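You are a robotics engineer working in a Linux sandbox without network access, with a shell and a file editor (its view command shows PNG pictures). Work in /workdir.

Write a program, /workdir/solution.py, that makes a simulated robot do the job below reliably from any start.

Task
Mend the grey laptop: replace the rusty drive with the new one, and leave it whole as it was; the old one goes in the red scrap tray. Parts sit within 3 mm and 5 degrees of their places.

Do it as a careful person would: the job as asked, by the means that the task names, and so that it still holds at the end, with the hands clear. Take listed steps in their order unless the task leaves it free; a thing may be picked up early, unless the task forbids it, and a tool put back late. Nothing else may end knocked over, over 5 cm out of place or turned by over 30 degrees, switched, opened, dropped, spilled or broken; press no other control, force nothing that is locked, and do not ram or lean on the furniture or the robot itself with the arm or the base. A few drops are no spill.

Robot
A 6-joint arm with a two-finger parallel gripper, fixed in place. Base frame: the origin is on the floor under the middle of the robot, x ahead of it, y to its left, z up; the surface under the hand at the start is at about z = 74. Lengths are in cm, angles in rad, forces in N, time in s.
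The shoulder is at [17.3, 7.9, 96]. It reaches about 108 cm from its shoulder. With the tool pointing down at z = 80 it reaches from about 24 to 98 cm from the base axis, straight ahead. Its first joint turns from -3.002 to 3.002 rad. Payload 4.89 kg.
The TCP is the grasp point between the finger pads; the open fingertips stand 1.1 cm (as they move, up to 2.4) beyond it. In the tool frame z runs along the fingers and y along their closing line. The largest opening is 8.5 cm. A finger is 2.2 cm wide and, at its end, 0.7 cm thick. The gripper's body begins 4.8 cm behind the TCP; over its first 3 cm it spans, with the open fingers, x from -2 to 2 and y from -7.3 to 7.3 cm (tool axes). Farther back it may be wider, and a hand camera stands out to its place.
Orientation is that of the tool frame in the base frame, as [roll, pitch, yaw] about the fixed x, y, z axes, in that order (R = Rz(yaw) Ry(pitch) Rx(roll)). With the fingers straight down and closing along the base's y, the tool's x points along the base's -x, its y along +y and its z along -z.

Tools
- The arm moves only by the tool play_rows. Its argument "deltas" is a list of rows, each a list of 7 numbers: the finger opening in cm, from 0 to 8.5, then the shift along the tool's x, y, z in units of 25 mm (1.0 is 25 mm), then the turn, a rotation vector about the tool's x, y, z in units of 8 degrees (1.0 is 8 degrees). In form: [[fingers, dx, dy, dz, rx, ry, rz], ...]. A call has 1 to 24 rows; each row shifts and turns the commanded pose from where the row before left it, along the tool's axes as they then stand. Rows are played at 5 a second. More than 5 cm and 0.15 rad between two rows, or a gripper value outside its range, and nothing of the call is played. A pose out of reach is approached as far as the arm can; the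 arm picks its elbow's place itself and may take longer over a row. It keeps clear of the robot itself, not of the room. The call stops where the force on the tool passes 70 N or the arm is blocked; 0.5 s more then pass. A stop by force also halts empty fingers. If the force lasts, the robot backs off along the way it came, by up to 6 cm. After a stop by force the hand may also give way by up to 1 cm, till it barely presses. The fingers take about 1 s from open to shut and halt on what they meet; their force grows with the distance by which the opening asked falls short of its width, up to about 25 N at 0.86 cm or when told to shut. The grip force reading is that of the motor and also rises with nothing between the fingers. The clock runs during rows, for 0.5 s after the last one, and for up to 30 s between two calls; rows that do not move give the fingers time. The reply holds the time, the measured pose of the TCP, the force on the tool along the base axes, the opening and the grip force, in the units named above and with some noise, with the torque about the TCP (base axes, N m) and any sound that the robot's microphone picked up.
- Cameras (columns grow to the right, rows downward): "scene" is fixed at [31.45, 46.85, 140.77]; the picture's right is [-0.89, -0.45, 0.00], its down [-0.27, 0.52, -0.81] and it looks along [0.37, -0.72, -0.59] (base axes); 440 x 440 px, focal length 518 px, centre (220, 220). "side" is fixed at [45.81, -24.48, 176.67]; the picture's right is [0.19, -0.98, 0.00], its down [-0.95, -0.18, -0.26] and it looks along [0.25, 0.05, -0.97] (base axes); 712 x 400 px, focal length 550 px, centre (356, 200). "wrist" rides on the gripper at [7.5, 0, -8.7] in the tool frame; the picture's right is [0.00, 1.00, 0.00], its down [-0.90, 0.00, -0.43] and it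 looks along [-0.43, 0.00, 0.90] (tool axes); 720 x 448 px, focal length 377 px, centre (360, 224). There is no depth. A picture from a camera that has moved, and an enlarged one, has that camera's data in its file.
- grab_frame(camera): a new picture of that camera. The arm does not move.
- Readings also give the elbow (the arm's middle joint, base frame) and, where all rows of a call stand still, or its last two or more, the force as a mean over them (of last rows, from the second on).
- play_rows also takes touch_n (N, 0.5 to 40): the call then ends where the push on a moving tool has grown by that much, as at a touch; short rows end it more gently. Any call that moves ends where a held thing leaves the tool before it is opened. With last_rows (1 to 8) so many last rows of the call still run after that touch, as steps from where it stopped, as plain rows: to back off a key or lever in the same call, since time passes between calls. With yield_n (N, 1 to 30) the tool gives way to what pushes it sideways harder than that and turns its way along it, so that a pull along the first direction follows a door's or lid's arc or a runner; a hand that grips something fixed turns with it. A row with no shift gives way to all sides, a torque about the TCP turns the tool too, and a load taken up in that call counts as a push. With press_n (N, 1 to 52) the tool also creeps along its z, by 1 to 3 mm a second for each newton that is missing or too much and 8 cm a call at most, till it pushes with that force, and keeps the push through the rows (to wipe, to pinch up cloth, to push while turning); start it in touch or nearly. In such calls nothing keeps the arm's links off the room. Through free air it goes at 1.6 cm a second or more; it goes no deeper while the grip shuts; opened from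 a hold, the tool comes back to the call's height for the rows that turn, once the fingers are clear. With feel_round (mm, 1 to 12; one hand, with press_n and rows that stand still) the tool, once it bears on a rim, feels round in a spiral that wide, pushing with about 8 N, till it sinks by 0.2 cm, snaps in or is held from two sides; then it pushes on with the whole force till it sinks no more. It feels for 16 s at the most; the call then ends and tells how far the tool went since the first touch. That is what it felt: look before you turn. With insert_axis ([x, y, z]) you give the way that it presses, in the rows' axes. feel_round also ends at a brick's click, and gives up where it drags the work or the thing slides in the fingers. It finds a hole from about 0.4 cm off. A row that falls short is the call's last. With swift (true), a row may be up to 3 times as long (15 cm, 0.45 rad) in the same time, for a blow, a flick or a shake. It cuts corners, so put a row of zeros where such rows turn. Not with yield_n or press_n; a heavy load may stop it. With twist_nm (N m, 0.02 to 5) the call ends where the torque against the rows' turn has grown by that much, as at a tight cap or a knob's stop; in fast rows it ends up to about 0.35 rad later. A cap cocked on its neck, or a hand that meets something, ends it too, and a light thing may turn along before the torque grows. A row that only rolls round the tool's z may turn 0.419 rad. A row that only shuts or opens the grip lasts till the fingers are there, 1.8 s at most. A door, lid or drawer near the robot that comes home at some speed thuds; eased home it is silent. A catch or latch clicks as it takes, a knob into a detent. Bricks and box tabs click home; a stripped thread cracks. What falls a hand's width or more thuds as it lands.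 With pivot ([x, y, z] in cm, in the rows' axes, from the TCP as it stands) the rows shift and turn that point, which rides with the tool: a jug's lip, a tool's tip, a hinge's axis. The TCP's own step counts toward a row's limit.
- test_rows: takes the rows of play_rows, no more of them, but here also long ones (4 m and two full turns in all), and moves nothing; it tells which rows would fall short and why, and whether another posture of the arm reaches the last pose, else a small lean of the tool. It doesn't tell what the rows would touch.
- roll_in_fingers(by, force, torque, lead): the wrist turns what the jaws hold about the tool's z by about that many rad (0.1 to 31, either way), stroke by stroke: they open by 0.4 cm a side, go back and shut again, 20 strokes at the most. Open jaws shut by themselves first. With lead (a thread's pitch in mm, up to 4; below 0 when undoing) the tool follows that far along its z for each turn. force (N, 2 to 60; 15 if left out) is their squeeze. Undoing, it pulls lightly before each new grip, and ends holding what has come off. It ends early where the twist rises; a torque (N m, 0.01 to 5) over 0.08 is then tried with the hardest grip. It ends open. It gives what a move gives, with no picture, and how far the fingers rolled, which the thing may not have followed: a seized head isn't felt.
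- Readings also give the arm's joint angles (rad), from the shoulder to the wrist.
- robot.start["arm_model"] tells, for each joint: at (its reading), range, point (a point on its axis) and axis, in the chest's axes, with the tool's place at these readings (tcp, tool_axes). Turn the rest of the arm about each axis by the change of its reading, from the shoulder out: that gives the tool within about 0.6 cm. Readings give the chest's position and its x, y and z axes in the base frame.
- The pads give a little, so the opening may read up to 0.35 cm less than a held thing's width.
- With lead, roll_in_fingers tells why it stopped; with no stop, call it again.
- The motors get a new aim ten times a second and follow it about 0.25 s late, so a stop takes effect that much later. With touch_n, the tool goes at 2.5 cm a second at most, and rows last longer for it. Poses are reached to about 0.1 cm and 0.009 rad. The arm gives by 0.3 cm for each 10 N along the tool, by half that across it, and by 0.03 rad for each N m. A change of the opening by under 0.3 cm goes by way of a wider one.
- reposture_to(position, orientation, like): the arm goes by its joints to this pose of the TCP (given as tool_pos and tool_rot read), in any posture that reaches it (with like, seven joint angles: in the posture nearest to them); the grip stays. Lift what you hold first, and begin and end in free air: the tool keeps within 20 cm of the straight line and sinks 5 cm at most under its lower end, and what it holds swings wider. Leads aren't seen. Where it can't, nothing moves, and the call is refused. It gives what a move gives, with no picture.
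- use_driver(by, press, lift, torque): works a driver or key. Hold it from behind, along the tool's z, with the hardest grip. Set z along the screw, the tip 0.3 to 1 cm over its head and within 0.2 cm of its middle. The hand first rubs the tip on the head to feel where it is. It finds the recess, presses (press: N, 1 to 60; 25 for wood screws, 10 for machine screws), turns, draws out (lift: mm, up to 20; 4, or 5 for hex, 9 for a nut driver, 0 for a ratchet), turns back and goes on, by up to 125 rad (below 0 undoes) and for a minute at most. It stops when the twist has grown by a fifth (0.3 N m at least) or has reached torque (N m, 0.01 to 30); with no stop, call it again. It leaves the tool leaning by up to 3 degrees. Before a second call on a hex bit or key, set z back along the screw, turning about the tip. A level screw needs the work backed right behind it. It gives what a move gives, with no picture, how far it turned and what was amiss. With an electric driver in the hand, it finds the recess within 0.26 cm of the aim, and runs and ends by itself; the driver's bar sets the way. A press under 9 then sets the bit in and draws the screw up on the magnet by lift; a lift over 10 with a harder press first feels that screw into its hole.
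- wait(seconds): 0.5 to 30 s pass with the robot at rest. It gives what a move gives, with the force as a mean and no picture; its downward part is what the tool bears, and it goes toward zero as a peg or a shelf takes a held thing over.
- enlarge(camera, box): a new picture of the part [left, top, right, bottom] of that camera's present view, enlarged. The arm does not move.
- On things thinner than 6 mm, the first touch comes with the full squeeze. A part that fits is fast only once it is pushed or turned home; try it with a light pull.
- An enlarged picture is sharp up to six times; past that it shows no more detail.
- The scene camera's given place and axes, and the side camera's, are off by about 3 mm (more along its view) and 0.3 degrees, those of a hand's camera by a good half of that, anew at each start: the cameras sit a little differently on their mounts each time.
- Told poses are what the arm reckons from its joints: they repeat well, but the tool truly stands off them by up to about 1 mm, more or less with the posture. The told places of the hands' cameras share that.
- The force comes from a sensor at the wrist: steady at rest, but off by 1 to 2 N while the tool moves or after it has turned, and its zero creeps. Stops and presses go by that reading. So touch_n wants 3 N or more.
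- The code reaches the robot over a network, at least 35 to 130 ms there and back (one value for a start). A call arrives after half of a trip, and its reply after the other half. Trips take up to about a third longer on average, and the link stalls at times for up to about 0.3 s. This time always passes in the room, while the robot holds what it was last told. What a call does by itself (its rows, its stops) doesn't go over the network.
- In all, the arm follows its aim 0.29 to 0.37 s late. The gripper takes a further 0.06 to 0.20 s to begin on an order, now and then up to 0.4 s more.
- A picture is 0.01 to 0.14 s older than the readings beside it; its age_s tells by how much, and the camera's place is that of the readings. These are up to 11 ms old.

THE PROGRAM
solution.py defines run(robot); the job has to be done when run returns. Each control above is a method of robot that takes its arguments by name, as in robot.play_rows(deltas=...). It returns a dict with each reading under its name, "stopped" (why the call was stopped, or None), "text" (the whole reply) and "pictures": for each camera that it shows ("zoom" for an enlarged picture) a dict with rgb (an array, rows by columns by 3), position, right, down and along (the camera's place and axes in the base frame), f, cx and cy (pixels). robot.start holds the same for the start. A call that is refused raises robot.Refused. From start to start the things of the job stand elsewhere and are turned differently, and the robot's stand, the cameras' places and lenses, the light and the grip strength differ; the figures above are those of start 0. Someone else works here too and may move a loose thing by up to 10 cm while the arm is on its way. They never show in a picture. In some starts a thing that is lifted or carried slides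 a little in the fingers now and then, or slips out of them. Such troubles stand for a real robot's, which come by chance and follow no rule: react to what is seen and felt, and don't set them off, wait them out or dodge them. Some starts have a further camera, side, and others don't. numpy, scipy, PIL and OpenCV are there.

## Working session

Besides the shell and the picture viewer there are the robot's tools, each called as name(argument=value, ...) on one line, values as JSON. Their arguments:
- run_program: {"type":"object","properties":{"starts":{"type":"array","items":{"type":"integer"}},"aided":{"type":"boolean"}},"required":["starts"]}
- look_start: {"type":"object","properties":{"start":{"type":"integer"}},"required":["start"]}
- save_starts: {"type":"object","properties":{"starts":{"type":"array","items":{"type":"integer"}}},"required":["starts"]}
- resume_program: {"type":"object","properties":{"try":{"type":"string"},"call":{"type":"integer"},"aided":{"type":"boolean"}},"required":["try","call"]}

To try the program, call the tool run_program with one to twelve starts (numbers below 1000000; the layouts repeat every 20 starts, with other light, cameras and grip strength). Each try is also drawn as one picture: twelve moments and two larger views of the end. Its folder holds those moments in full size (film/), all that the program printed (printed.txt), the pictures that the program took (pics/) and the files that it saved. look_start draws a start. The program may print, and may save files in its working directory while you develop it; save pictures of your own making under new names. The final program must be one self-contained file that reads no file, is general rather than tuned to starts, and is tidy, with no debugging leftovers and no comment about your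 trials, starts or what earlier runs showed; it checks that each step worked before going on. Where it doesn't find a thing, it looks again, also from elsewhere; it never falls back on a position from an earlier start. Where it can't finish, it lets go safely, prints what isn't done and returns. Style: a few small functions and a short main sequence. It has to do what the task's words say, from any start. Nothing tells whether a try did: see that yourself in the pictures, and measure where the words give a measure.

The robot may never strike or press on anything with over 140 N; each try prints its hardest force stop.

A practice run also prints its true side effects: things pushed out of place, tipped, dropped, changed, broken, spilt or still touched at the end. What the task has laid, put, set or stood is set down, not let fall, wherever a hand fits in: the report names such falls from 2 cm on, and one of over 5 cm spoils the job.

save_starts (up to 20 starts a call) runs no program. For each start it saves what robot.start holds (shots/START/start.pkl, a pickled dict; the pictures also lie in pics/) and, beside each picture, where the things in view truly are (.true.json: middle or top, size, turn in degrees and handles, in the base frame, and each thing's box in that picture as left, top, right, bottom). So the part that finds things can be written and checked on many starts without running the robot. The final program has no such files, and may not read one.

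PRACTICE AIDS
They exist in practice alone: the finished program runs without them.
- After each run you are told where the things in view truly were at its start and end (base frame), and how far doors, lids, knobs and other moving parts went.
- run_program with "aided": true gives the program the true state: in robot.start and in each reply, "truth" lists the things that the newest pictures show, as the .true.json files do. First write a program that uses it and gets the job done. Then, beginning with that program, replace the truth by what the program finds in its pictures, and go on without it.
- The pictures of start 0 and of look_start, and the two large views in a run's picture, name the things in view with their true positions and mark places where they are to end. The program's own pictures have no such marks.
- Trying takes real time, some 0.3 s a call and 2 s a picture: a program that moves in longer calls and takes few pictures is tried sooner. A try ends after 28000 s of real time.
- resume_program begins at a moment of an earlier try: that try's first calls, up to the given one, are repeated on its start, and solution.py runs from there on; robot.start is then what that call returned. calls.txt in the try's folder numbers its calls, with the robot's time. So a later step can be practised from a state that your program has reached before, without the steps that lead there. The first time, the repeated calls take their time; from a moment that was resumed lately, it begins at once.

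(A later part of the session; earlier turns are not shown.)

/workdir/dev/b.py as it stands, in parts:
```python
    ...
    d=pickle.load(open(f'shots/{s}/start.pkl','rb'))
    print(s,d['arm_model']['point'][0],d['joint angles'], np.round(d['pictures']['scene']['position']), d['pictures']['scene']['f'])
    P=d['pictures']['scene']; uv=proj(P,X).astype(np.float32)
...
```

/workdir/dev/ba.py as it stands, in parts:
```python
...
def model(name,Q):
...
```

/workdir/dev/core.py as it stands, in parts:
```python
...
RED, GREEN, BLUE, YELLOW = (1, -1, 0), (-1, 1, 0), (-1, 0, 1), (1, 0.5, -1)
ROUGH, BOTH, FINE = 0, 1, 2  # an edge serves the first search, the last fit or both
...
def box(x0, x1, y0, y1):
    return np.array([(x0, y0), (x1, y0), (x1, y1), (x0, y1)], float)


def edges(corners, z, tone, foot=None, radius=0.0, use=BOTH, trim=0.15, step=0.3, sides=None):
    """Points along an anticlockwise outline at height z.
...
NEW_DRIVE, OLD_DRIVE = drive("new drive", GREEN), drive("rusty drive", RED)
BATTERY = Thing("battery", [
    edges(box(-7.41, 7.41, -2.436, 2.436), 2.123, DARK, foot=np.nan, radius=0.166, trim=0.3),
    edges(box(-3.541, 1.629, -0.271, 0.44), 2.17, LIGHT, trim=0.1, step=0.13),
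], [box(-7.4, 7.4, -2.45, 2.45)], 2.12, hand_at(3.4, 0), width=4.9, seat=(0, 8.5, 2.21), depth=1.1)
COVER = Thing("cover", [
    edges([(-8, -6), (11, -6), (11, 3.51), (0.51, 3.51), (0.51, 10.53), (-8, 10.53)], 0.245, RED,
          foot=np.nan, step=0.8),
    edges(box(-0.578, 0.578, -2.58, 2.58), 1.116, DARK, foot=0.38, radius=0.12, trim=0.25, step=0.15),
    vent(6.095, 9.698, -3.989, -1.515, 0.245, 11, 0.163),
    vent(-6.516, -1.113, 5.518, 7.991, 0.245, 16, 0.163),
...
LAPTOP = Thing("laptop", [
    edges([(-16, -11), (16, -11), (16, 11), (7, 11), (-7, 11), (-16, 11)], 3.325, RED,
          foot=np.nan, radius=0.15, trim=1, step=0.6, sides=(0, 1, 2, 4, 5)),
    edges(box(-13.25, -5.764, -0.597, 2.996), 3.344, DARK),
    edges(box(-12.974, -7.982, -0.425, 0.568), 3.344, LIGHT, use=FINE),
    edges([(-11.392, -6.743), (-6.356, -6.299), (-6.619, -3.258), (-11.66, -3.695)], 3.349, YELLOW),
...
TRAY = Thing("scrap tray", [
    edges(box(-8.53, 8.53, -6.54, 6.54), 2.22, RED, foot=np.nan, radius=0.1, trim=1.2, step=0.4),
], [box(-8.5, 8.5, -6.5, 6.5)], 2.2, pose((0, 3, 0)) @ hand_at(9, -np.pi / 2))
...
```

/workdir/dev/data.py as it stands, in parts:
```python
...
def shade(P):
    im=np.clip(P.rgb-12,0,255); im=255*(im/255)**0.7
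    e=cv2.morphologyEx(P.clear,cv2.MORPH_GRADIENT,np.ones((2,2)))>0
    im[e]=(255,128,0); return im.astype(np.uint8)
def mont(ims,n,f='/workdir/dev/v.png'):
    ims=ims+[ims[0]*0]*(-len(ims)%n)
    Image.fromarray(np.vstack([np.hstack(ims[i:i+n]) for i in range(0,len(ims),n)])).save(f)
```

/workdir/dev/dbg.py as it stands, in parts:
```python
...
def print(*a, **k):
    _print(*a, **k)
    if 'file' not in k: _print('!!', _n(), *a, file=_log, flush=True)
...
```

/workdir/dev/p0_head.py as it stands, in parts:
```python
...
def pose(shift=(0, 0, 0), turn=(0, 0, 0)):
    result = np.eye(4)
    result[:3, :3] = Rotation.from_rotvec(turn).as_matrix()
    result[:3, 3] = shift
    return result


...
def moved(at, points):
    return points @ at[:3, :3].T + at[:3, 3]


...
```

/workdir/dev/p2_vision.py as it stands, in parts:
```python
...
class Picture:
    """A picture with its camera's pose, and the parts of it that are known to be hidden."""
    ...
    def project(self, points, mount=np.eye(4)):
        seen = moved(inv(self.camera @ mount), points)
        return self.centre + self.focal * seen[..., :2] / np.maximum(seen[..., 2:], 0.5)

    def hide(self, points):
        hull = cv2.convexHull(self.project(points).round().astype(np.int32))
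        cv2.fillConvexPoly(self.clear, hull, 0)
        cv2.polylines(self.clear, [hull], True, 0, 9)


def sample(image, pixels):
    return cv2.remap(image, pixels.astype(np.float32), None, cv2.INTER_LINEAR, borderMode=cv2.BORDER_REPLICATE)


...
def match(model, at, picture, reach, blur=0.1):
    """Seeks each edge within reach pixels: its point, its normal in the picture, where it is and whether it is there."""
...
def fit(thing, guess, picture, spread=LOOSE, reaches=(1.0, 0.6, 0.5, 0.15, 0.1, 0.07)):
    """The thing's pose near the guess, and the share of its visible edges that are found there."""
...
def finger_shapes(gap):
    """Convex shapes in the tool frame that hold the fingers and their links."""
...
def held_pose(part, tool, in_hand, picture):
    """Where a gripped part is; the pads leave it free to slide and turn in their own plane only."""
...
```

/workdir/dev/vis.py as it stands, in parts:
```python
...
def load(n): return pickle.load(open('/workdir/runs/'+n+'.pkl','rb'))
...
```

```bash
cd /workdir; head -230 runs/008_start3/log.txt | cut -c1-170
```

```text
   #1 t0 see laptop 0.89 [ 87.48 -23.44  73.89] h-101.9 t0.4
   #3 t5 see laptop 0.97 [ 87.12 -24.34  74.15] h-102.0 t0.1
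   #5 t7 see laptop 0.97 [ 87.13 -24.35  74.18] h-102.0 t0.1
   #8 t14 [85.45, -22.75, 90.15] F [0.7, -0.9, -0.9] gap 8.53 None  REACH
mount   1.5  -0.3   0.6   1.0  -0.8   4.6 laptop [ 87.13 -24.22  74.09] h-102.2 t0.0
#11 t18 lay_aside battery
   free [ 66.8  -21.5   74.09] h-102.2 t0.0
#14 t22 pick battery
   #16 t26 see battery 0.88 [ 95.44 -25.91  76.28] h-102.2 t0.3
   #20 t36 [94.93, -25.75, 81.13] F [-0.5, 0.9, -2.8] gap 4.93 None pop 
   #22 t38 held battery  -0.0  -0.8  -1.3 -33.8   2.5  -3.3 0.73
   #25 t43 held battery   0.7  -1.0  -0.7 -54.5   0.3  -4.0 0.73
   #27 t48 [66.75, -21.36, 77.65] F [-0.3, -0.3, -1.3] gap 4.93 stopped in row 8: the force on the tool chang  
#29 t51 lay_aside cover
   free [62.25 19.1  74.09] h-102.2 t0.0
#33 t57 pick cover
   #35 t61 see cover 0.71 [ 82.29 -27.24  77.2 ] h-102.2 t0.2
   #39 t71 [82.26, -27.25, 81.51] F [-0.7, -0.4, -0.8] gap 1.21 None pop 
   #41 t72 held cover   0.8  -0.4  -0.0  -3.9   0.5  -0.6 0.67
   #43 t78 held cover   1.5   0.1  -0.7  -1.5  -3.4  -4.0 0.93
   #45 t83 [62.22, 19.22, 76.94] F [0.3, -0.8, 0.8] gap 1.21 stopped in row 9: the force on the tool chang  
#47 t86 scrap rusty drive
   #48 t86 see scrap tray 0.90 [82.32  6.97 74.09] h90.0 t0.1
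   #51 t91 see scrap tray 0.93 [82.25  5.93 74.09] h89.6 t0.4
   #53 t93 see scrap tray 0.93 [82.23  5.93 74.09] h89.6 t0.2
#53 t93 pick rusty drive
   #55 t96 see rusty drive 0.89 [ 80.11 -31.69  75.25] h-102.2 t1.0
   #59 t106 [80.02, -31.72, 80.15] F [-0.8, 0.5, -2.1] gap 0.99 None pop 
   #61 t108 held rusty drive  -0.1   3.5  -4.3  45.7   0.9  -0.2 0.55
   #64 t114 held rusty drive   0.0   3.1  -4.5  48.6  -2.8  -1.0 0.50
   #64 t114 see scrap tray 0.40 [81.9   5.89 74.06] h89.6 t0.0
   #65 t114 see scrap tray 0.40 [81.95  7.89 75.66] h93.5 t0.3
   #68 t121 held rusty drive  -0.1   3.0  -4.9  48.9  -3.8  -1.6 0.47
   #68 t121 see scrap tray 0.07 [ 42.34 -18.62  75.67] h89.7 t0.2
   #70 t127 held rusty drive   0.1   2.8  -4.8  45.3  -8.4  -2.3 0.55
   #70 t127 see scrap tray 0.06 [ 43.14 -28.85  77.35] h91.0 t2.8
   #72 t132 held rusty drive  -0.1   3.2  -5.0  45.1  -6.4  -3.2 0.52
   #72 t132 see scrap tray 0.90 [82.43  5.81 74.05] h89.9 t0.6
   #74 t136 held rusty drive  -0.1   3.2  -4.7  45.6  -4.8  -4.1 0.52
   #74 t136 see scrap tray 0.50 [82.25  5.9  74.03] h89.7 t0.3
   #76 t142 [82.18, 5.85, 78.03] F [0.6, -0.4, 0.0] gap 0.99 stopped in row 10: the force on the tool chan  
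   #81 t148 see rusty drive 0.88 [81.98  5.72 74.45] h-90.4 t0.4
#81 t148 install new drive
#81 t148 pick new drive
   #82 t148 see new drive 0.56 [ 46.69 -86.66  77.11] h13.5 t13.8
   #85 t158 see new drive 0.37 [ 51.07 -93.56  76.98] h90.7 t13.1
   #88 t166 see new drive 0.75 [81.13  5.4  75.83] h-90.9 t4.4
   #90 t170 see new drive 0.50 [81.86  5.58 75.37] h-90.5 t8.5
!! #93 t178 Trying again: the fingers missed the new drive.
#95 t181 install new drive
#95 t181 pick new drive
   #98 t184 see new drive 0.50 [82.3   5.76 74.39] h-90.2 t15.6
   #100 t186 see new drive 0.54 [82.3   5.79 74.35] h-89.7 t15.3
   #102 t192 [81.33, 5.62, 77.82] F [0.5, -0.5, 0.8] gap 3.01 stopped in row 14: the force on the tool chan  
   #106 t199 held new drive   0.6   0.1  -4.8 -236.0 -26.2   0.7 0.36
   #109 t204 held new drive   0.7   1.0  -5.2 -234.1 -28.6   0.4 0.33
   #109 t204 see laptop 0.97 [ 87.06 -24.18  74.08] h-102.2 t0.0
   #116 t215 aligned in 7   0.1   0.2   0.2  -0.1  -1.6   0.5
   #117 t218 [79.12, -31.42, 79.32] F [0.3, 0.2, -0.2] gap 0.99 stopped in row 12: the force on the tool chan  
   #118 t220 [79.13, -31.44, 79.25] F [1.8, 1.5, 9.9] gap 0.99 None  
   #119 t222 PUSH new drive False  -0.4   0.2   2.3   1.9  -2.6  -0.8
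   #122 t225 held new drive   0.5   7.1  -6.1 -209.9  -2.7   0.9 0.33
   #122 t225 see laptop 0.97 [ 87.06 -24.18  74.09] h-102.2 t0.0
   #127 t234 aligned in 5   0.2  -0.3   0.5   1.1   1.6   0.5
   #128 t235 [78.54, -31.31, 80.29] F [0.7, -0.7, 0.8] gap 0.99 stopped in row 4: the force on the tool chang  
   #128 t235 PUSH new drive False   0.0  -0.3  12.5   1.1   2.6   2.8
   #131 t238 held new drive  -0.1   6.7  -7.0 -286.5   7.6  -1.2 0.38
   #131 t238 see laptop 0.97 [ 87.05 -24.17  74.08] h-102.2 t0.1
   #133 t243 [78.2, -31.29, 80.46] F [5.8, -0.3, 6.6] gap 0.99 None  
   #134 t244 [78.28, -31.31, 80.42] F [-1.0, 1.1, 10.1] gap 0.99 None  
   #139 t250 [78.3, -31.28, 80.4] F [7.7, -5.5, -1.7] gap 0.99 None  
   #143 t256 [78.27, -31.36, 80.27] F [8.1, 1.5, -1.9] gap 0.99 None  
   #150 t265 aligned in 19  -0.1  -0.3  -0.1  -1.5  -2.8   0.7
   #151 t268 [78.36, -31.35, 79.37] F [0.2, -0.3, 0.2] gap 0.99 stopped in row 11: the force on the tool chan  
   #152 t270 [78.37, -31.36, 79.34] F [1.2, 1.2, 12.8] gap 0.99 None  
   #153 t272 PUSH new drive False  -0.0  -0.8   3.5  -5.5   2.0   0.1
   #156 t275 held new drive  -0.2   0.6  -4.9 -278.3   6.6  -1.1 0.36
   #156 t275 see laptop 0.97 [ 86.86 -24.12  74.11] h-102.7 t0.0
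   #165 t289 aligned in 9  -0.3   0.1   0.3   0.7  -3.8   2.2
   #166 t291 [78.7, -31.2, 79.34] F [-0.3, -0.7, 0.2] gap 0.99 stopped in row 10: the force on the tool chan  
   #167 t293 [78.72, -31.21, 79.31] F [-2.0, 1.5, 10.3] gap 0.99 None  
   #168 t295 PUSH new drive False  -0.3   0.3   3.2   0.7  -0.9   3.0
   #171 t298 held new drive  -0.2   0.8  -4.9 -277.9  13.9  -3.0 0.38
   #171 t298 see laptop 0.96 [ 86.86 -24.11  74.1 ] h-102.7 t0.1
   #180 t312 aligned in 9   0.3   0.1   0.2  -1.9  -0.1  -3.2
   #181 t314 [78.76, -31.32, 79.32] F [1.2, 0.4, 0.6] gap 0.99 stopped in row 11: the force on the tool chan  
   #182 t317 [78.78, -31.31, 79.25] F [2.6, 3.0, 11.2] gap 0.99 None  
   #183 t318 PUSH new drive False  -0.2   1.5   2.6   3.1  -0.1  -2.2
   #186 t322 held new drive  -0.2   0.7  -5.2 -278.5   9.2  -1.0 0.39
   #186 t322 see laptop 0.96 [ 86.86 -24.1   74.1 ] h-102.7 t0.0
   #189 t327 aligned in 3   0.2  -0.2   0.1   2.5   0.8  -1.1
   #190 t330 [78.76, -31.25, 79.31] F [0.7, 0.0, 1.1] gap 0.99 stopped in row 10: the force on the tool chan  
   #191 t332 [78.91, -31.24, 79.11] F [4.6, -1.6, 7.0] gap 0.99 None  
   #192 t333 PUSH new drive False  -0.0   1.5   1.4   9.5   0.8   0.9
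#192 t333 lay_aside new drive
   #196 t342 held new drive  -0.0   0.5  -5.4 -275.6   9.9  -1.8 0.38
   free [60.85 -3.65 74.09] h-102.8 t0.0
#196 t342 pick new drive
   #198 t346 held new drive   0.0   0.8  -5.3 -275.9  10.2  -2.5 0.39
   #200 t352 [59.72, -3.31, 77.63] F [0.0, 0.5, -0.7] gap 0.99 stopped in row 9: the force on the tool chang  
!! #202 t354 Trying again: the new drive does not click in.
#204 t358 install new drive
#204 t358 pick new drive
   #206 t359 see new drive 0.50 [60.76 -3.73 74.03] h-100.3 t10.6
   #212 t372 held new drive  -0.2   0.9  -4.9 195.4  -0.1  -1.3 0.38
   #215 t378 held new drive  -0.2   1.3  -4.7 191.6   2.0  -1.8 0.39
   #215 t378 see laptop 0.94 [ 86.92 -24.13  74.07] h-102.8 t0.1
   #216 t381 aligned in 1   0.2   0.2   0.0  -3.3   3.6   0.5
   #217 t384 [80.5, -31.72, 79.22] F [1.1, -0.9, -0.6] gap 0.99 stopped in row 12: the force on the tool chan  
   #218 t386 [80.62, -31.71, 79.04] F [6.9, -0.9, 5.2] gap 0.99 None  
   #219 t387 PUSH new drive False  -0.4   1.8  -0.0   1.7   1.6  -0.1
   #222 t391 held new drive  -0.2   1.2  -4.8 188.5  -4.5  -2.8 0.43
   #222 t391 see laptop 0.93 [ 86.88 -24.12  74.09] h-102.8 t0.1
   #227 t399 aligned in 5   0.1  -0.0   0.1   3.5  -1.0  -2.3
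   #228 t402 [80.43, -31.73, 79.33] F [0.1, -0.2, -1.2] gap 0.99 stopped in row 12: the force on the tool chan  
   #229 t404 [80.46, -31.77, 79.2] F [4.6, -2.1, 8.5] gap 0.99 None  
   #230 t406 PUSH new drive False   0.4   0.8   1.1   5.6  -2.9  -1.9
   #233 t410 held new drive   0.2   5.8  -3.7 183.3   6.6  -0.6 0.48
   #233 t410 see laptop 0.94 [ 86.89 -24.12  74.08] h-102.8 t0.1
   #238 t418 aligned in 5  -0.0  -0.2   0.0   0.3   0.2  -2.5
   #239 t421 [79.96, -31.59, 79.33] F [0.5, -0.8, 0.3] gap 0.99 stopped in row 12: the force on the tool chan  
   #240 t423 [79.99, -31.6, 79.2] F [0.7, 0.2, 9.4] gap 0.99 None  
   #241 t424 PUSH new drive False  -0.0  -0.2   1.6  -4.7   3.2  -1.1
   #244 t428 held new drive  -0.0   5.4  -3.7 162.9   8.5  -1.2 0.40
   #244 t428 see laptop 0.93 [ 86.91 -24.14  74.07] h-102.8 t0.1
   #245 t431 aligned in 1   0.1   0.2   0.7   1.0   0.0  -0.4
   #246 t433 [79.91, -31.49, 80.09] F [1.4, -0.6, -1.3] gap 0.99 stopped in row 4: the force on the tool chang  
   #246 t433 PUSH new drive False   0.0   0.5  10.4   2.0   0.0   3.6
   #249 t436 held new drive  -0.2   5.7  -3.6 160.8   6.7  -1.1 0.40
   #249 t436 see laptop 0.82 [ 86.9  -24.12  74.07] h-102.8 t0.1
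   #262 t455 aligned in 13   0.2   0.2  -0.0   1.9  -1.8   5.3
   #263 t458 [79.85, -31.64, 79.33] F [0.6, 0.3, 0.8] gap 0.99 stopped in row 11: the force on the tool chan  
   #264 t460 [79.89, -31.64, 79.22] F [2.1, 2.7, 10.6] gap 0.99 None  
   #265 t461 PUSH new drive False   0.4   0.7   2.1   1.9  -1.8   2.3
   #268 t465 held new drive  -0.1   0.8  -4.0 119.9   3.4  -0.5 0.34
   #268 t465 see laptop 0.82 [ 86.89 -24.13  74.08] h-102.7 t0.1
   #269 t468 aligned in 1   0.0  -0.3  -0.3  -2.0  -4.1   2.6
   #270 t471 [80.23, -31.56, 79.37] F [0.6, -0.7, 0.5] gap 0.99 stopped in row 11: the force on the tool chan  
   #271 t473 [80.31, -31.61, 79.07] F [1.0, -0.4, 8.9] gap 0.99 None  
   #272 t474 PUSH new drive False  -0.2   1.0   0.3   5.0  -2.1   0.3
#272 t474 lay_aside new drive
   #277 t483 held new drive  -0.3   4.4  -3.3  83.7  16.2  -1.2 0.40
   free [60.85 -3.65 74.09] h-102.7 t0.0
#277 t483 pick new drive
   #279 t487 held new drive  -0.0   4.8  -3.0  82.9  12.4  -2.0 0.32
!! #283 t497 Trying again: the new drive does not click in.
#285 t500 install new drive
#285 t500 pick new drive
   #287 t501 see new drive 0.39 [60.06 -3.52 74.03] h-103.1 t0.2
   #289 t505 see new drive 0.59 [60.05 -3.55 74.1 ] h-103.1 t1.3
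   #291 t508 see new drive 0.47 [60.06 -3.52 74.02] h-103.1 t0.6
   #292 t508 see new drive 0.63 [60.61 -2.64 74.36] h-101.2 t10.3
   #294 t514 see new drive 0.41 [60.37 -3.58 73.95] h-102.8 t15.6
   #296 t518 see new drive 0.52 [60.52 -3.88 73.68] h-104.2 t15.7
   #298 t522 see new drive 0.48 [60.07 -3.54 74.06] h-103.1 t0.6
   #300 t527 see new drive 0.95 [ 59.94 -41.13  74.27] h59.2 t1.4
   #303 t536 see new drive 0.93 [ 59.93 -41.03  74.08] h58.9 t0.6
   #309 t548 held new drive  -0.4  -2.1   3.5 -37.5   8.2   0.2 0.46
   #312 t555 held new drive   1.1   0.4  -0.3  -0.9   5.9  -2.2 0.80
   #312 t555 see laptop 0.89 [ 86.87 -24.11  74.08] h-102.8 t0.1
   #315 t560 aligned in 3  -0.1  -0.1  -0.5   1.2  -2.6  -0.7
   #316 t563 [79.8, -31.38, 78.68] F [-0.6, 0.6, -0.7] gap 0.99 stopped in row 13: the force on the tool chan snap 
   #318 t566 PUSH new drive True  -0.2   0.1  -0.1   1.2  -0.6  -0.7
   #323 t572 see new drive 0.93 [ 79.79 -31.51  75.3 ] h-103.1 t0.5
#323 t572 install cover
#323 t572 pick cover
   #325 t577 see cover 0.94 [62.18 19.08 74.09] h-102.3 t0.1
   #331 t588 held cover   1.3  -0.4   0.1  -2.4   0.5  -3.9 0.93
   #333 t594 held cover   1.5  -0.0  -0.1  -1.4   3.3  -4.8 0.75
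   #333 t594 see laptop 0.94 [ 86.84 -24.08  74.09] h-102.8 t0.1
   #336 t598 aligned in 3   0.1  -0.0   0.5   0.8  -2.1   2.4
   #337 t601 [82.1, -26.96, 79.95] F [-0.2, 0.7, 0.1] gap 1.21 stopped in row 10: the force on the tool chan snap 
   #339 t604 PUSH cover True   0.2   0.3  -0.3   0.8  -2.1   2.4
   #343 t608 see cover 0.68 [ 82.01 -27.09  77.2 ] h-102.8 t0.2
#343 t608 install battery
#343 t608 pick battery
   #345 t614 see battery 0.88 [ 66.82 -21.41  74.08] h-102.3 t0.3
   #351 t626 held battery  -0.0   0.0  -1.0   5.1  -0.4  -2.4 0.73
   #353 t629 held battery   0.2  -0.4  -1.7   8.2  -1.8  -4.0 0.73
   #353 t629 see laptop 0.73 [ 86.76 -24.01  74.09] h-102.9 t0.1
   #356 t634 aligned in 3  -0.1  -0.1   0.1  -1.0   4.3   1.3
   #357 t637 [94.83, -25.79, 80.31] F [1.1, 0.4, -2.5] gap 4.93 stopped in row 13: the force on the tool chan  
   #358 t640 [94.79, -25.76, 80.12] F [2.3, 2.3, 8.0] gap 4.93 None  
   #359 t641 PUSH battery False  -0.3   1.2   3.5 173.8  -6.1   0.8
   #362 t644 held battery   0.2  -0.0  -1.5   3.2   0.6  -4.0 0.73
   #362 t644 see laptop 0.73 [ 86.81 -24.01  74.11] h-102.9 t0.2
   #363 t647 aligned in 1  -0.3   0.1   0.2   5.9   0.6   1.3
   #364 t649 [94.85, -25.78, 80.48] F [1.2, 1.1, -3.9] gap 4.87 stopped in row 11: the force on the tool chan  
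   #365 t652 [94.76, -25.77, 80.1] F [1.3, 4.7, 9.7] gap 4.87 None  
   #366 t653 PUSH battery False  -0.4   1.0   3.8 168.8  -3.8  -0.3
   #369 t657 held battery   0.6  -0.2  -1.5   6.4   0.0  -3.4 0.73
   #369 t657 see laptop 0.73 [ 86.78 -24.04  74.1 ] h-102.8 t0.2
   #372 t662 aligned in 3   0.3   0.3   0.6   1.8   2.0  -1.6
   #373 t664 [94.92, -25.9, 80.92] F [0.0, 0.5, -2.4] gap 4.87 stopped in row 7: the force on the tool chang  
   #373 t664 PUSH battery False   0.1   0.5  10.7  85.0  -2.8  -1.4
   #376 t667 held battery   0.0   0.0  -1.5   3.1   0.1  -4.3 0.73
   #376 t667 see laptop 0.69 [ 86.8  -24.01  74.11] h-102.9 t0.1
   #383 t677 aligned in 7  -0.1  -0.2   0.3  -0.3   1.0   2.3
   #384 t680 [94.79, -25.78, 80.43] F [0.3, -0.6, -2.8] gap 4.87 stopped in row 12: the force on the tool chan  
   #385 t682 [94.73, -25.76, 80.09] F [3.5, -0.7, 8.6] gap 4.87 None  
   #386 t683 PUSH battery False   0.1   1.5   3.6 164.7  -4.3  -0.3
   #389 t687 held battery   0.3   0.1  -1.6   2.9   0.8  -4.1 0.73
   #389 t687 see laptop 0.71 [ 86.79 -24.04  74.09] h-102.9 t0.2
   #392 t692 aligned in 3   0.2   0.1  -0.1   2.6  -2.4  -1.1
   #393 t694 [94.85, -25.8, 80.85] F [-0.4, 0.3, -2.5] gap 4.87 stopped in row 8: the force on the tool chang  
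   #393 t694 PUSH battery False  -0.6   0.6  10.0  76.5 -10.0  -2.0
   #396 t697 held battery   0.4  -0.1  -1.5   4.9   0.8  -4.0 0.73
   #396 t697 see laptop 0.73 [ 86.77 -24.03  74.1 ] h-102.9 t0.3
   #397 t699 aligned in 1   0.1  -0.1  -0.3   3.8  -2.3  -1.8
   #398 t702 [94.84, -25.8, 80.34] F [0.1, 0.5, -2.0] gap 4.87 stopped in row 12: the force on the tool chan  
   #399 t705 [94.75, -25.78, 80.11] F [2.0, 1.1, 8.1] gap 4.87 None  
   #400 t706 PUSH battery False   0.2   1.2   4.1 182.5  -3.6  -1.6
#400 t706 lay_aside battery
   #405 t715 held battery  -0.9   1.2  -1.8  -8.0   0.7  -4.2 0.73
   free [ 66.1  -22.55  74.09] h-102.9 t0.0
#405 t715 pick battery
   #407 t720 held battery   0.1  -0.1  -1.6  10.0   0.4  -4.3 0.73
   #409 t725 [66.11, -22.49, 77.72] F [0.7, 0.2, -2.5] gap 4.87 stopped in row 8: the force on the tool chang  
!! #411 t728 Trying again: the battery does not click in.
#413 t731 install battery
#413 t731 pick battery
   #415 t733 see battery 0.88 [ 66.11 -22.51  74.08] h-102.8 t0.2
   #421 t745 held battery   0.4  -0.0  -0.5   8.3  -6.4   1.6 0.73
   #423 t749 held battery   0.3  -0.1  -0.8   9.3  -5.9   2.5 0.73
   #423 t749 see laptop 0.71 [ 86.77 -24.03  74.09] h-102.9 t0.2
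   #426 t753 aligned in 3   0.4  -0.0  -0.3   2.8   2.7   0.7
   #427 t756 [94.9, -25.89, 80.79] F [0.0, 0.9, -1.2] gap 4.93 stopped in row 8: the force on the tool chang  
   #427 t756 PUSH battery False   0.2   0.6  10.1  80.9  -2.1   0.8
   #430 t759 held battery   0.4   0.1  -0.6   6.9  -6.3   1.8 0.73
   #430 t759 see laptop 0.69 [ 86.78 -24.05  74.08] h-102.9 t0.3
```

```bash
cd /workdir/dev; cat data.py; cat t1.py; cat t2.py; ls ../runs/008_start3/pics | head
```

```text
from core import *
import pickle,re
from PIL import Image
def loadpic(n,gap,mount=np.eye(4)):
    d=pickle.load(open('/workdir/runs/'+n+'.pkl','rb'))
    P=Picture(d,mount); P.name=n
    P.tool=pose(d['tool_pos'],Rotation.from_euler('xyz',d['tool_rot']).as_rotvec())
    for s in finger_shapes(gap): P.hide(moved(P.tool,s))
    P.truth={t['name']:t for t in d['truth']}
    return P
def shade(P):
    im=np.clip(P.rgb-12,0,255); im=255*(im/255)**0.7
    e=cv2.morphologyEx(P.clear,cv2.MORPH_GRADIENT,np.ones((2,2)))>0
    im[e]=(255,128,0); return im.astype(np.uint8)
def mont(ims,n,f='/workdir/dev/v.png'):
    ims=ims+[ims[0]*0]*(-len(ims)%n)
    Image.fromarray(np.vstack([np.hstack(ims[i:i+n]) for i in range(0,len(ims),n)])).save(f)
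from data import *
import json,glob,time
np.set_printoptions(suppress=True,linewidth=150)
for s in range(20):
    d=pickle.load(open(f'/workdir/shots/{s}/start.pkl','rb'))
    tr={t['name']:t for t in json.load(open(f'/workdir/shots/{s}/pics/000_scene.true.json'))['things']}
    P=Picture(d['pictures']['scene']); out=''
    for th,n in ((LAPTOP,'grey laptop'),(NEW_DRIVE,'new drive'),(TRAY,'scrap')):
        t0=time.time(); at,sc=recognise(th,P,74); t=tr[n]; c=t.get('centre',t.get('top'))
        out+=' | %.2f %s %4.0f %.0fs'%(sc,(at[:3,3]-[c[0],c[1],74]).round(1),np.degrees(wrapped(heading(at)-np.radians(t['yaw']))),time.time()-t0)
    print(s,out)
from data import *
import json,glob,time
np.set_printoptions(suppress=True,linewidth=150)
mounts,objs=pickle.load(open('ba.pkl','rb'))
def f(T): return ' '.join('%5.1f'%v for v in vector(T)*[10,10,10,1e3,1e3,1e3])
for s in (7,13,19):
    M=pose(mounts[s][:3],mounts[s][3:]); L=objs[s,'laptop']
    for th,n,g in ((BATTERY,'bat',6.5),(COVER,'cov',3),(OLD_DRIVE,'old',3)):
        S=L@pose(th.seat)
        P=loadpic(f'006_start{s}/{n}_above',g,M); t0=time.time(); at,sc=recognise(th,P,74)
        print(s,n,'above   %.2f'%sc,f(inv(S)@at),'%.1fs'%(time.time()-t0))
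        P=loadpic(f'006_start{s}/{n}_grip',th.width,M); H=inv(P.camera)@S
        for k in ('grip','hover','held'):
            P=loadpic(f'006_start{s}/{n}_{k}',th.width,M); at,sc=fit(th,P.tool@inv(th.grip),P)
            o='      %-7s %.2f '%(k,sc)+f(inv(P.camera@H)@at)
            if k=='hover':
                for b in th.blocks: P.hide(moved(at,b))
                l,sc=fit(LAPTOP,L,P,LEVEL); o+='   laptop %.2f '%sc+f(inv(S)@l@pose(th.seat))
            print(o)
000_scene.json
000_scene.png
000_side.json
000_side.png
000_wrist.json
000_wrist.png
001_scene.json
001_scene.png
003_wrist.json
003_wrist.png
```

View /workdir/runs/008_start2/film.png

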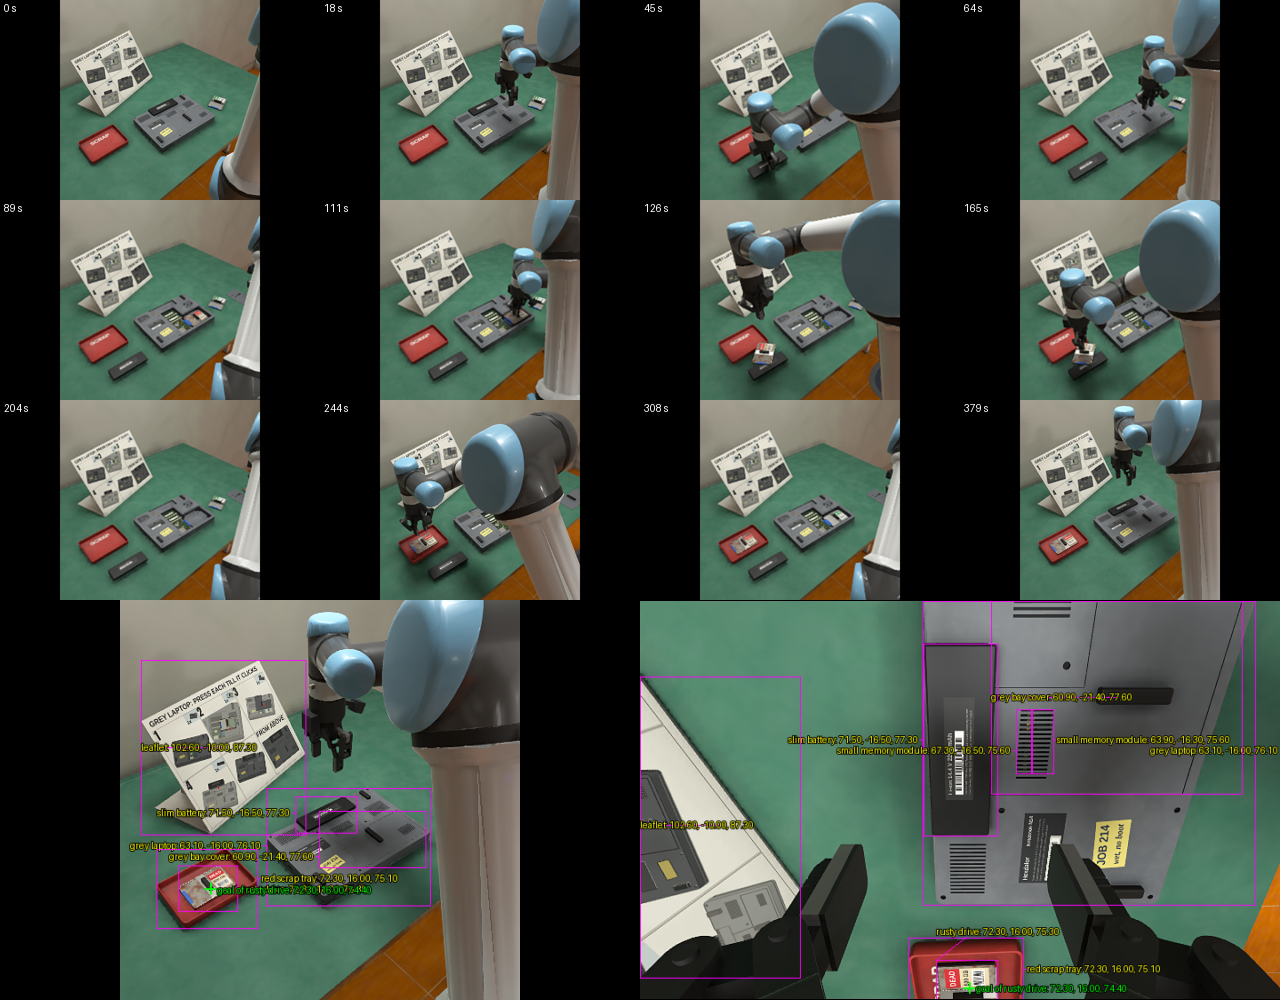

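```bash
cd /workdir/dev; cat >> data.py <<'EOF'
THINGS={t.name:t for t in (NEW_DRIVE,OLD_DRIVE,BATTERY,COVER,LAPTOP,TRAY)}
_C={}
def shots(run):
    if run not in _C: _C[run]=pickle.load(open(f'/workdir/runs/{run}/shots.pkl','rb'))
    return _C[run]
def shot(run,n):
    d=dict(shots(run)[n]); d['rgb']=cv2.imdecode(d['jpg'],1)[...,::-1]
    P=Picture(d,d['mount'] if d['cam']=='wrist' else np.eye(4)); P.d=d; P.tool=d['tool']; P.name=f'{run}#{n}'
    if d['cam']=='wrist':
        for s in finger_shapes(d['gap']): P.hide(moved(P.tool,s))
    return P
def draw(P,items,text='',scale=1,crop=None):
    im=shade(P); o=np.zeros(2)
    if crop: im=im[crop[1]:crop[3],crop[0]:crop[2]]; o=np.array(crop[:2])
    im=np.ascontiguousarray(cv2.resize(im,None,fx=scale,fy=scale,interpolation=cv2.INTER_CUBIC))
    for th,at in items:
        m=th.model[th.model['use']!=ROUGH]
        pts,nrm,px,found,shown=match(m,at,P,1.0)
        for p,f in zip(P.project(moved(at,pts))[shown],found[shown]):
            cv2.circle(im,tuple(((p-o+0.5)*scale-0.5).round().astype(int).tolist()),1,(0,255,0) if f else (255,0,255),-1)
    cv2.putText(im,P.name+' '+text,(5,15),0,0.5,(255,255,0),1)
    if not crop and scale==1: im=np.pad(im,((0,448-im.shape[0]),(0,720-im.shape[1]),(0,0)))
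    return im
EOF
cat > a.py <<'EOF'
from data import *
ims=[]
for r,n in (('008_start2',60),('008_start2',65),('008_start2',90),('008_start2',108),('008_start3',61),('008_start3',74)):
    P=shot(r,n); th=THINGS[P.d['load']]
    at=held_pose(th,P.tool,P.d['in_hand'],P)
    ims.append(draw(P,[(th,at)]))
mont(ims,2)
EOF
python3 a.py
```

```text
(no output)
```

View /workdir/dev/v.png

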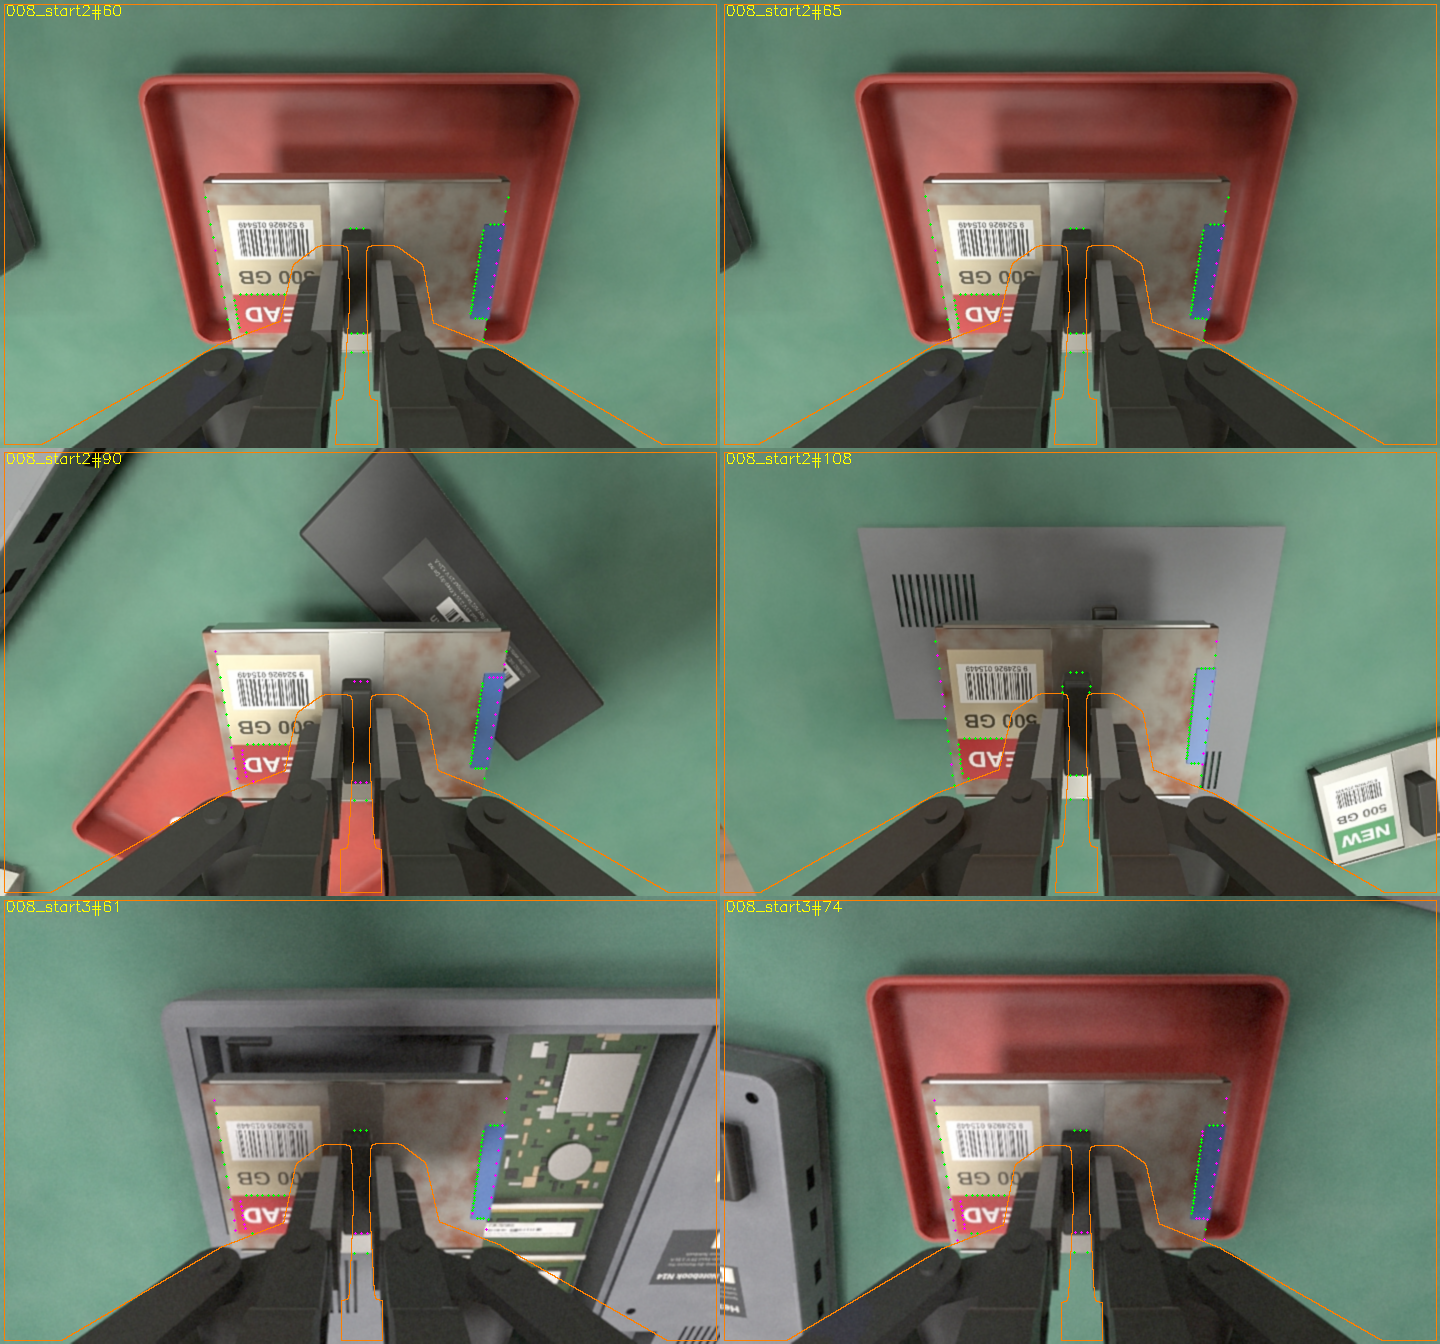

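```bash
cd /workdir/dev; cat > a.py <<'EOF'
from data import *
import json
np.set_printoptions(suppress=True,linewidth=170,precision=2)
lab=edges(box(1.5,4.3,1.15,2.4),0.75,RED)['point']; rim=edges(box(-8.35,8.35,-6.35,6.35),2.2,RED,trim=1,step=1)['point']
blue=edges(box(-4.7,-4.6,-1.7,1.7),0.75,RED,trim=0)['point']
def tone(P,at,pts,t):
    px=P.project(moved(at,pts))[None]; ok=sample(P.clear,px)[0]>0
    if ok.sum()<3: return np.nan
    return np.median(np.log(sample(P.rgb,px)[0][ok])@t)
for s in range(20):
    d=pickle.load(open(f'/workdir/shots/{s}/start.pkl','rb'))
    tr={t['name']:t for t in json.load(open(f'/workdir/shots/{s}/pics/000_scene.true.json'))['things']}
    o=''
    for cam in ('scene','wrist'):
        P=Picture(d['pictures'][cam]); v=[]
        for th,n,pts,t in ((NEW_DRIVE,'new drive',lab,GREEN),(NEW_DRIVE,'new drive',blue,BLUE),(TRAY,'scrap',rim,RED),(LAPTOP,'grey laptop',np.array([(x,-8,3.3) for x in range(0,12)],float),RED),(LAPTOP,'grey laptop',np.array([(x,-8,3.3) for x in range(0,12)],float),BLUE)):
            c=tr[n].get('centre',tr[n].get('top')); g=pose((c[0],c[1],74),(0,0,np.radians(tr[n]['yaw'])))
            at,sc=fit(th,g,P); v+=[tone(P,at,pts,t) if sc>0.4 else np.nan]
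        o+=' | '+str(np.array(v))
    print(s,o)
EOF
python3 a.py
```

```text
0  | [ 0.25  0.61  0.83 -0.04  0.02] | [ 0.25  0.83  0.62 -0.02 -0.  ]
1  | [ 0.29  0.41  0.72 -0.03  0.04] | [ nan  nan 0.71  nan  nan]
2  | [ 0.27  0.59  0.83  0.02 -0.01] | [ 0.44  0.65   nan -0.01 -0.14]
3  | [ 0.2   0.44  0.7  -0.02  0.05] | [ 0.34  0.77  0.7  -0.    0.04]
4  | [ 0.23  0.48  0.79 -0.02  0.02] | [  nan   nan  0.8  -0.02  0.05]
5  | [ 0.38  0.66  0.57 -0.05  0.1 ] | [ 0.45 -0.19   nan -0.04  0.06]
6  | [ 0.2   0.51  0.78 -0.02 -0.01] | [  nan   nan   nan  0.01 -0.02]
7  | [ 0.2   0.61  0.68 -0.1   0.19] | [ 0.47  0.9    nan -0.05  0.09]
8  | [ 0.38  0.63  0.54 -0.07  0.13] | [  nan   nan  0.65 -0.06  0.1 ]
9  | [ 0.4   0.55  0.71 -0.04  0.09] | [ nan  nan 0.58  nan  nan]
10  | [0.15 0.36 0.54 0.   0.03] | [0.39 0.91  nan  nan  nan]
11  | [ 0.24  0.53  0.75 -0.03  0.02] | [0.26 0.87  nan  nan  nan]
12  | [ 0.48  0.85  0.5  -0.09  0.15] | [  nan   nan  0.71 -0.04  0.07]
13  | [ 0.35  0.69  0.62 -0.02  0.05] | [ 0.48  0.89   nan -0.01  0.01]
14  | [ 0.23  0.61  0.66 -0.04  0.11] | [  nan   nan  0.58 -0.05  0.14]
15  | [ 0.17  0.58  0.66 -0.03  0.06] | [ 0.34  0.84   nan -0.03 -0.07]
16  | [ 0.19  0.64  0.65 -0.08  0.17] | [  nan   nan   nan -0.02  0.08]
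17  | [ 0.18  0.53  0.78 -0.03  0.09] | [ 0.28  0.95   nan -0.04  0.1 ]
18  | [ 0.34  0.48  0.75  0.   -0.03] | [ nan  nan 0.67  nan  nan]
19  | [ 0.34  0.83  0.77 -0.04  0.07] | [0.36 0.79  nan  nan  nan]
```

```bash
cd /workdir/dev; cat > a.py <<'EOF'
from data import *
import json
np.set_printoptions(suppress=True,linewidth=170,precision=2)
ims=[]
for s in range(20):
    d=pickle.load(open(f'/workdir/shots/{s}/start.pkl','rb'))
    if s==0: print(d.keys()); print(d['arm_model'])
    print(s,[d[k] for k in d if 'chest' in k][0], d['arm_model']['joints'][0] if 'joints' in d['arm_model'] else '')
    tr={t['name']:t for t in json.load(open(f'/workdir/shots/{s}/pics/000_scene.true.json'))['things']}
    if s==0: print(tr)
    im=np.full((300,330,3),255,np.uint8); im[0]=im[:,0]=0
    for n,t in tr.items():
        c=t.get('centre',t.get('top')); sz=t['size']
        p=moved(pose(c,(0,0,np.radians(t['yaw']))),np.c_[box(-sz[0]/2,sz[0]/2,-sz[1]/2,sz[1]/2),np.zeros(4)])
        f=lambda p:np.c_[(45-p[:,1])*3,(135-p[:,0])*3].astype(np.int32)
        cv2.polylines(im,[f(p)],True,(255,0,0) if n=='leaflet' else (0,0,0))
        if n=='new drive':
            q=f(moved(pose(c,(0,0,np.radians(t['yaw'])))@NEW_DRIVE.grip,np.array([[0,0,0],[10,0,0.]]))); cv2.polylines(im,[q],False,(0,160,0),2)
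    cv2.putText(im,str(s),(5,15),0,0.5,(0,0,255),1); ims.append(im)
mont(ims,5)
EOF
python3 a.py
```

```text
dict_keys(['stopped', 'text', 'time', 'tool_pos', 'tool_rot', 'force', 'torque', 'finger_gap', 'finger_force', 'joint angles', 'elbow', 'chest position', 'chest axes', 'pictures', 'arm_model'])
{'at': [-0.95993, -0.048, 0.0, 1.80415, 1.75877, 1.57027, -0.96028], 'range': [[-2.96706, 2.96706], [-1.65806, 1.95477], [0.0, 0.0], [0.03491, 2.86234], [-1.15192, 4.76475], [-2.96706, 2.96706], [-3.05433, 3.05433]], 'point': [[6.0, 0.0, 0.0], [17.3, 7.92, 0.0], [17.3, 7.92, 0.0], [5.4, 2.07, 42.45], [27.5, -29.49, 35.23], [37.91, -22.2, 35.23], [43.66, -30.41, 25.25]], 'axis': [[0.0, 0.0, 1.0], [0.8191, 0.5736, 0.0], [0.0, 0.0, 0.0], [0.8191, 0.5736, 0.0], [-0.8191, -0.5736, 0.0], [-0.5736, 0.8191, -0.0027], [0.0019, -0.002, -1.0]], 'slides': [False, False, False, False, False, False, False], 'tcp': [43.69, -30.44, 11.05], 'tool_axes': [[-1.0, -0.0004, -0.0019], [-0.0004, 1.0, -0.002], [0.0019, -0.002, -1.0]]}
0 [0.0, -0.01, 95.99] 
{'grey laptop': {'name': 'grey laptop', 'centre': [63.4, -21.8, 76.1], 'size': [32.0, 22.2, 4.2], 'yaw': -99.0, 'tilt': 0, 'foot_top_z': [74.0, 78.2], 'box': [134, 199, 322, 344]}, 'new drive': {'name': 'new drive', 'centre': [82.0, -41.7, 74.9], 'size': [10.0, 7.2, 1.8], 'yaw': -90.0, 'tilt': 0, 'foot_top_z': [74.0, 75.7], 'box': [174, 177, 221, 207]}, 'grey bay cover': {'name': 'grey bay cover', 'centre': [60.8, -27.0, 77.6], 'size': [19.0, 16.5, 1.1], 'yaw': -99.0, 'tilt': 0, 'foot_top_z': [77.1, 78.2], 'box': [195, 218, 317, 288]}, 'slim battery': {'name': 'slim battery', 'centre': [71.7, -23.1, 77.3], 'size': [14.8, 4.9, 2.1], 'yaw': -99.0, 'tilt': 0, 'foot_top_z': [76.2, 78.3], 'box': [163, 213, 229, 262]}, 'rusty drive': {'name': 'rusty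 drive', 'centre': [56.8, -29.7, 76.1], 'size': [10.0, 7.2, 1.8], 'yaw': -99.0, 'tilt': 0, 'foot_top_z': [75.2, 77.0]}, 'scrap': {'name': 'scrap', 'top': [72.3, 6.0, 74.4], 'size': [16.4, 12.4], 'yaw': -90.0}, 'small memory module': {'name': 'small memory module', 'centre': [67.6, -22.7, 75.6], 'size': [6.8, 3.0, 0.3], 'yaw': -99.0, 'tilt': 0, 'foot_top_z': [75.4, 75.7]}}
1 [0.0, -0.01, 96.01] 
2 [0.01, 0.0, 95.99] 
3 [0.01, -0.0, 96.01] 
4 [0.01, 0.01, 96.01] 
5 [-0.0, 0.01, 96.0] 
6 [0.01, 0.0, 95.99] 
7 [0.01, -0.0, 95.99] 
8 [-0.0, 0.0, 96.0] 
9 [0.01, -0.02, 96.0] 
10 [0.01, -0.0, 96.0] 
11 [0.01, 0.02, 96.03] 
12 [0.01, -0.01, 95.99] 
13 [-0.0, -0.0, 96.01] 
14 [0.01, 0.0, 96.0] 
15 [0.01, 0.0, 96.0] 
16 [-0.0, -0.01, 96.01] 
17 [0.02, 0.0, 96.01] 
18 [0.0, 0.01, 96.01] 
19 [0.0, -0.01, 96.0] 
```

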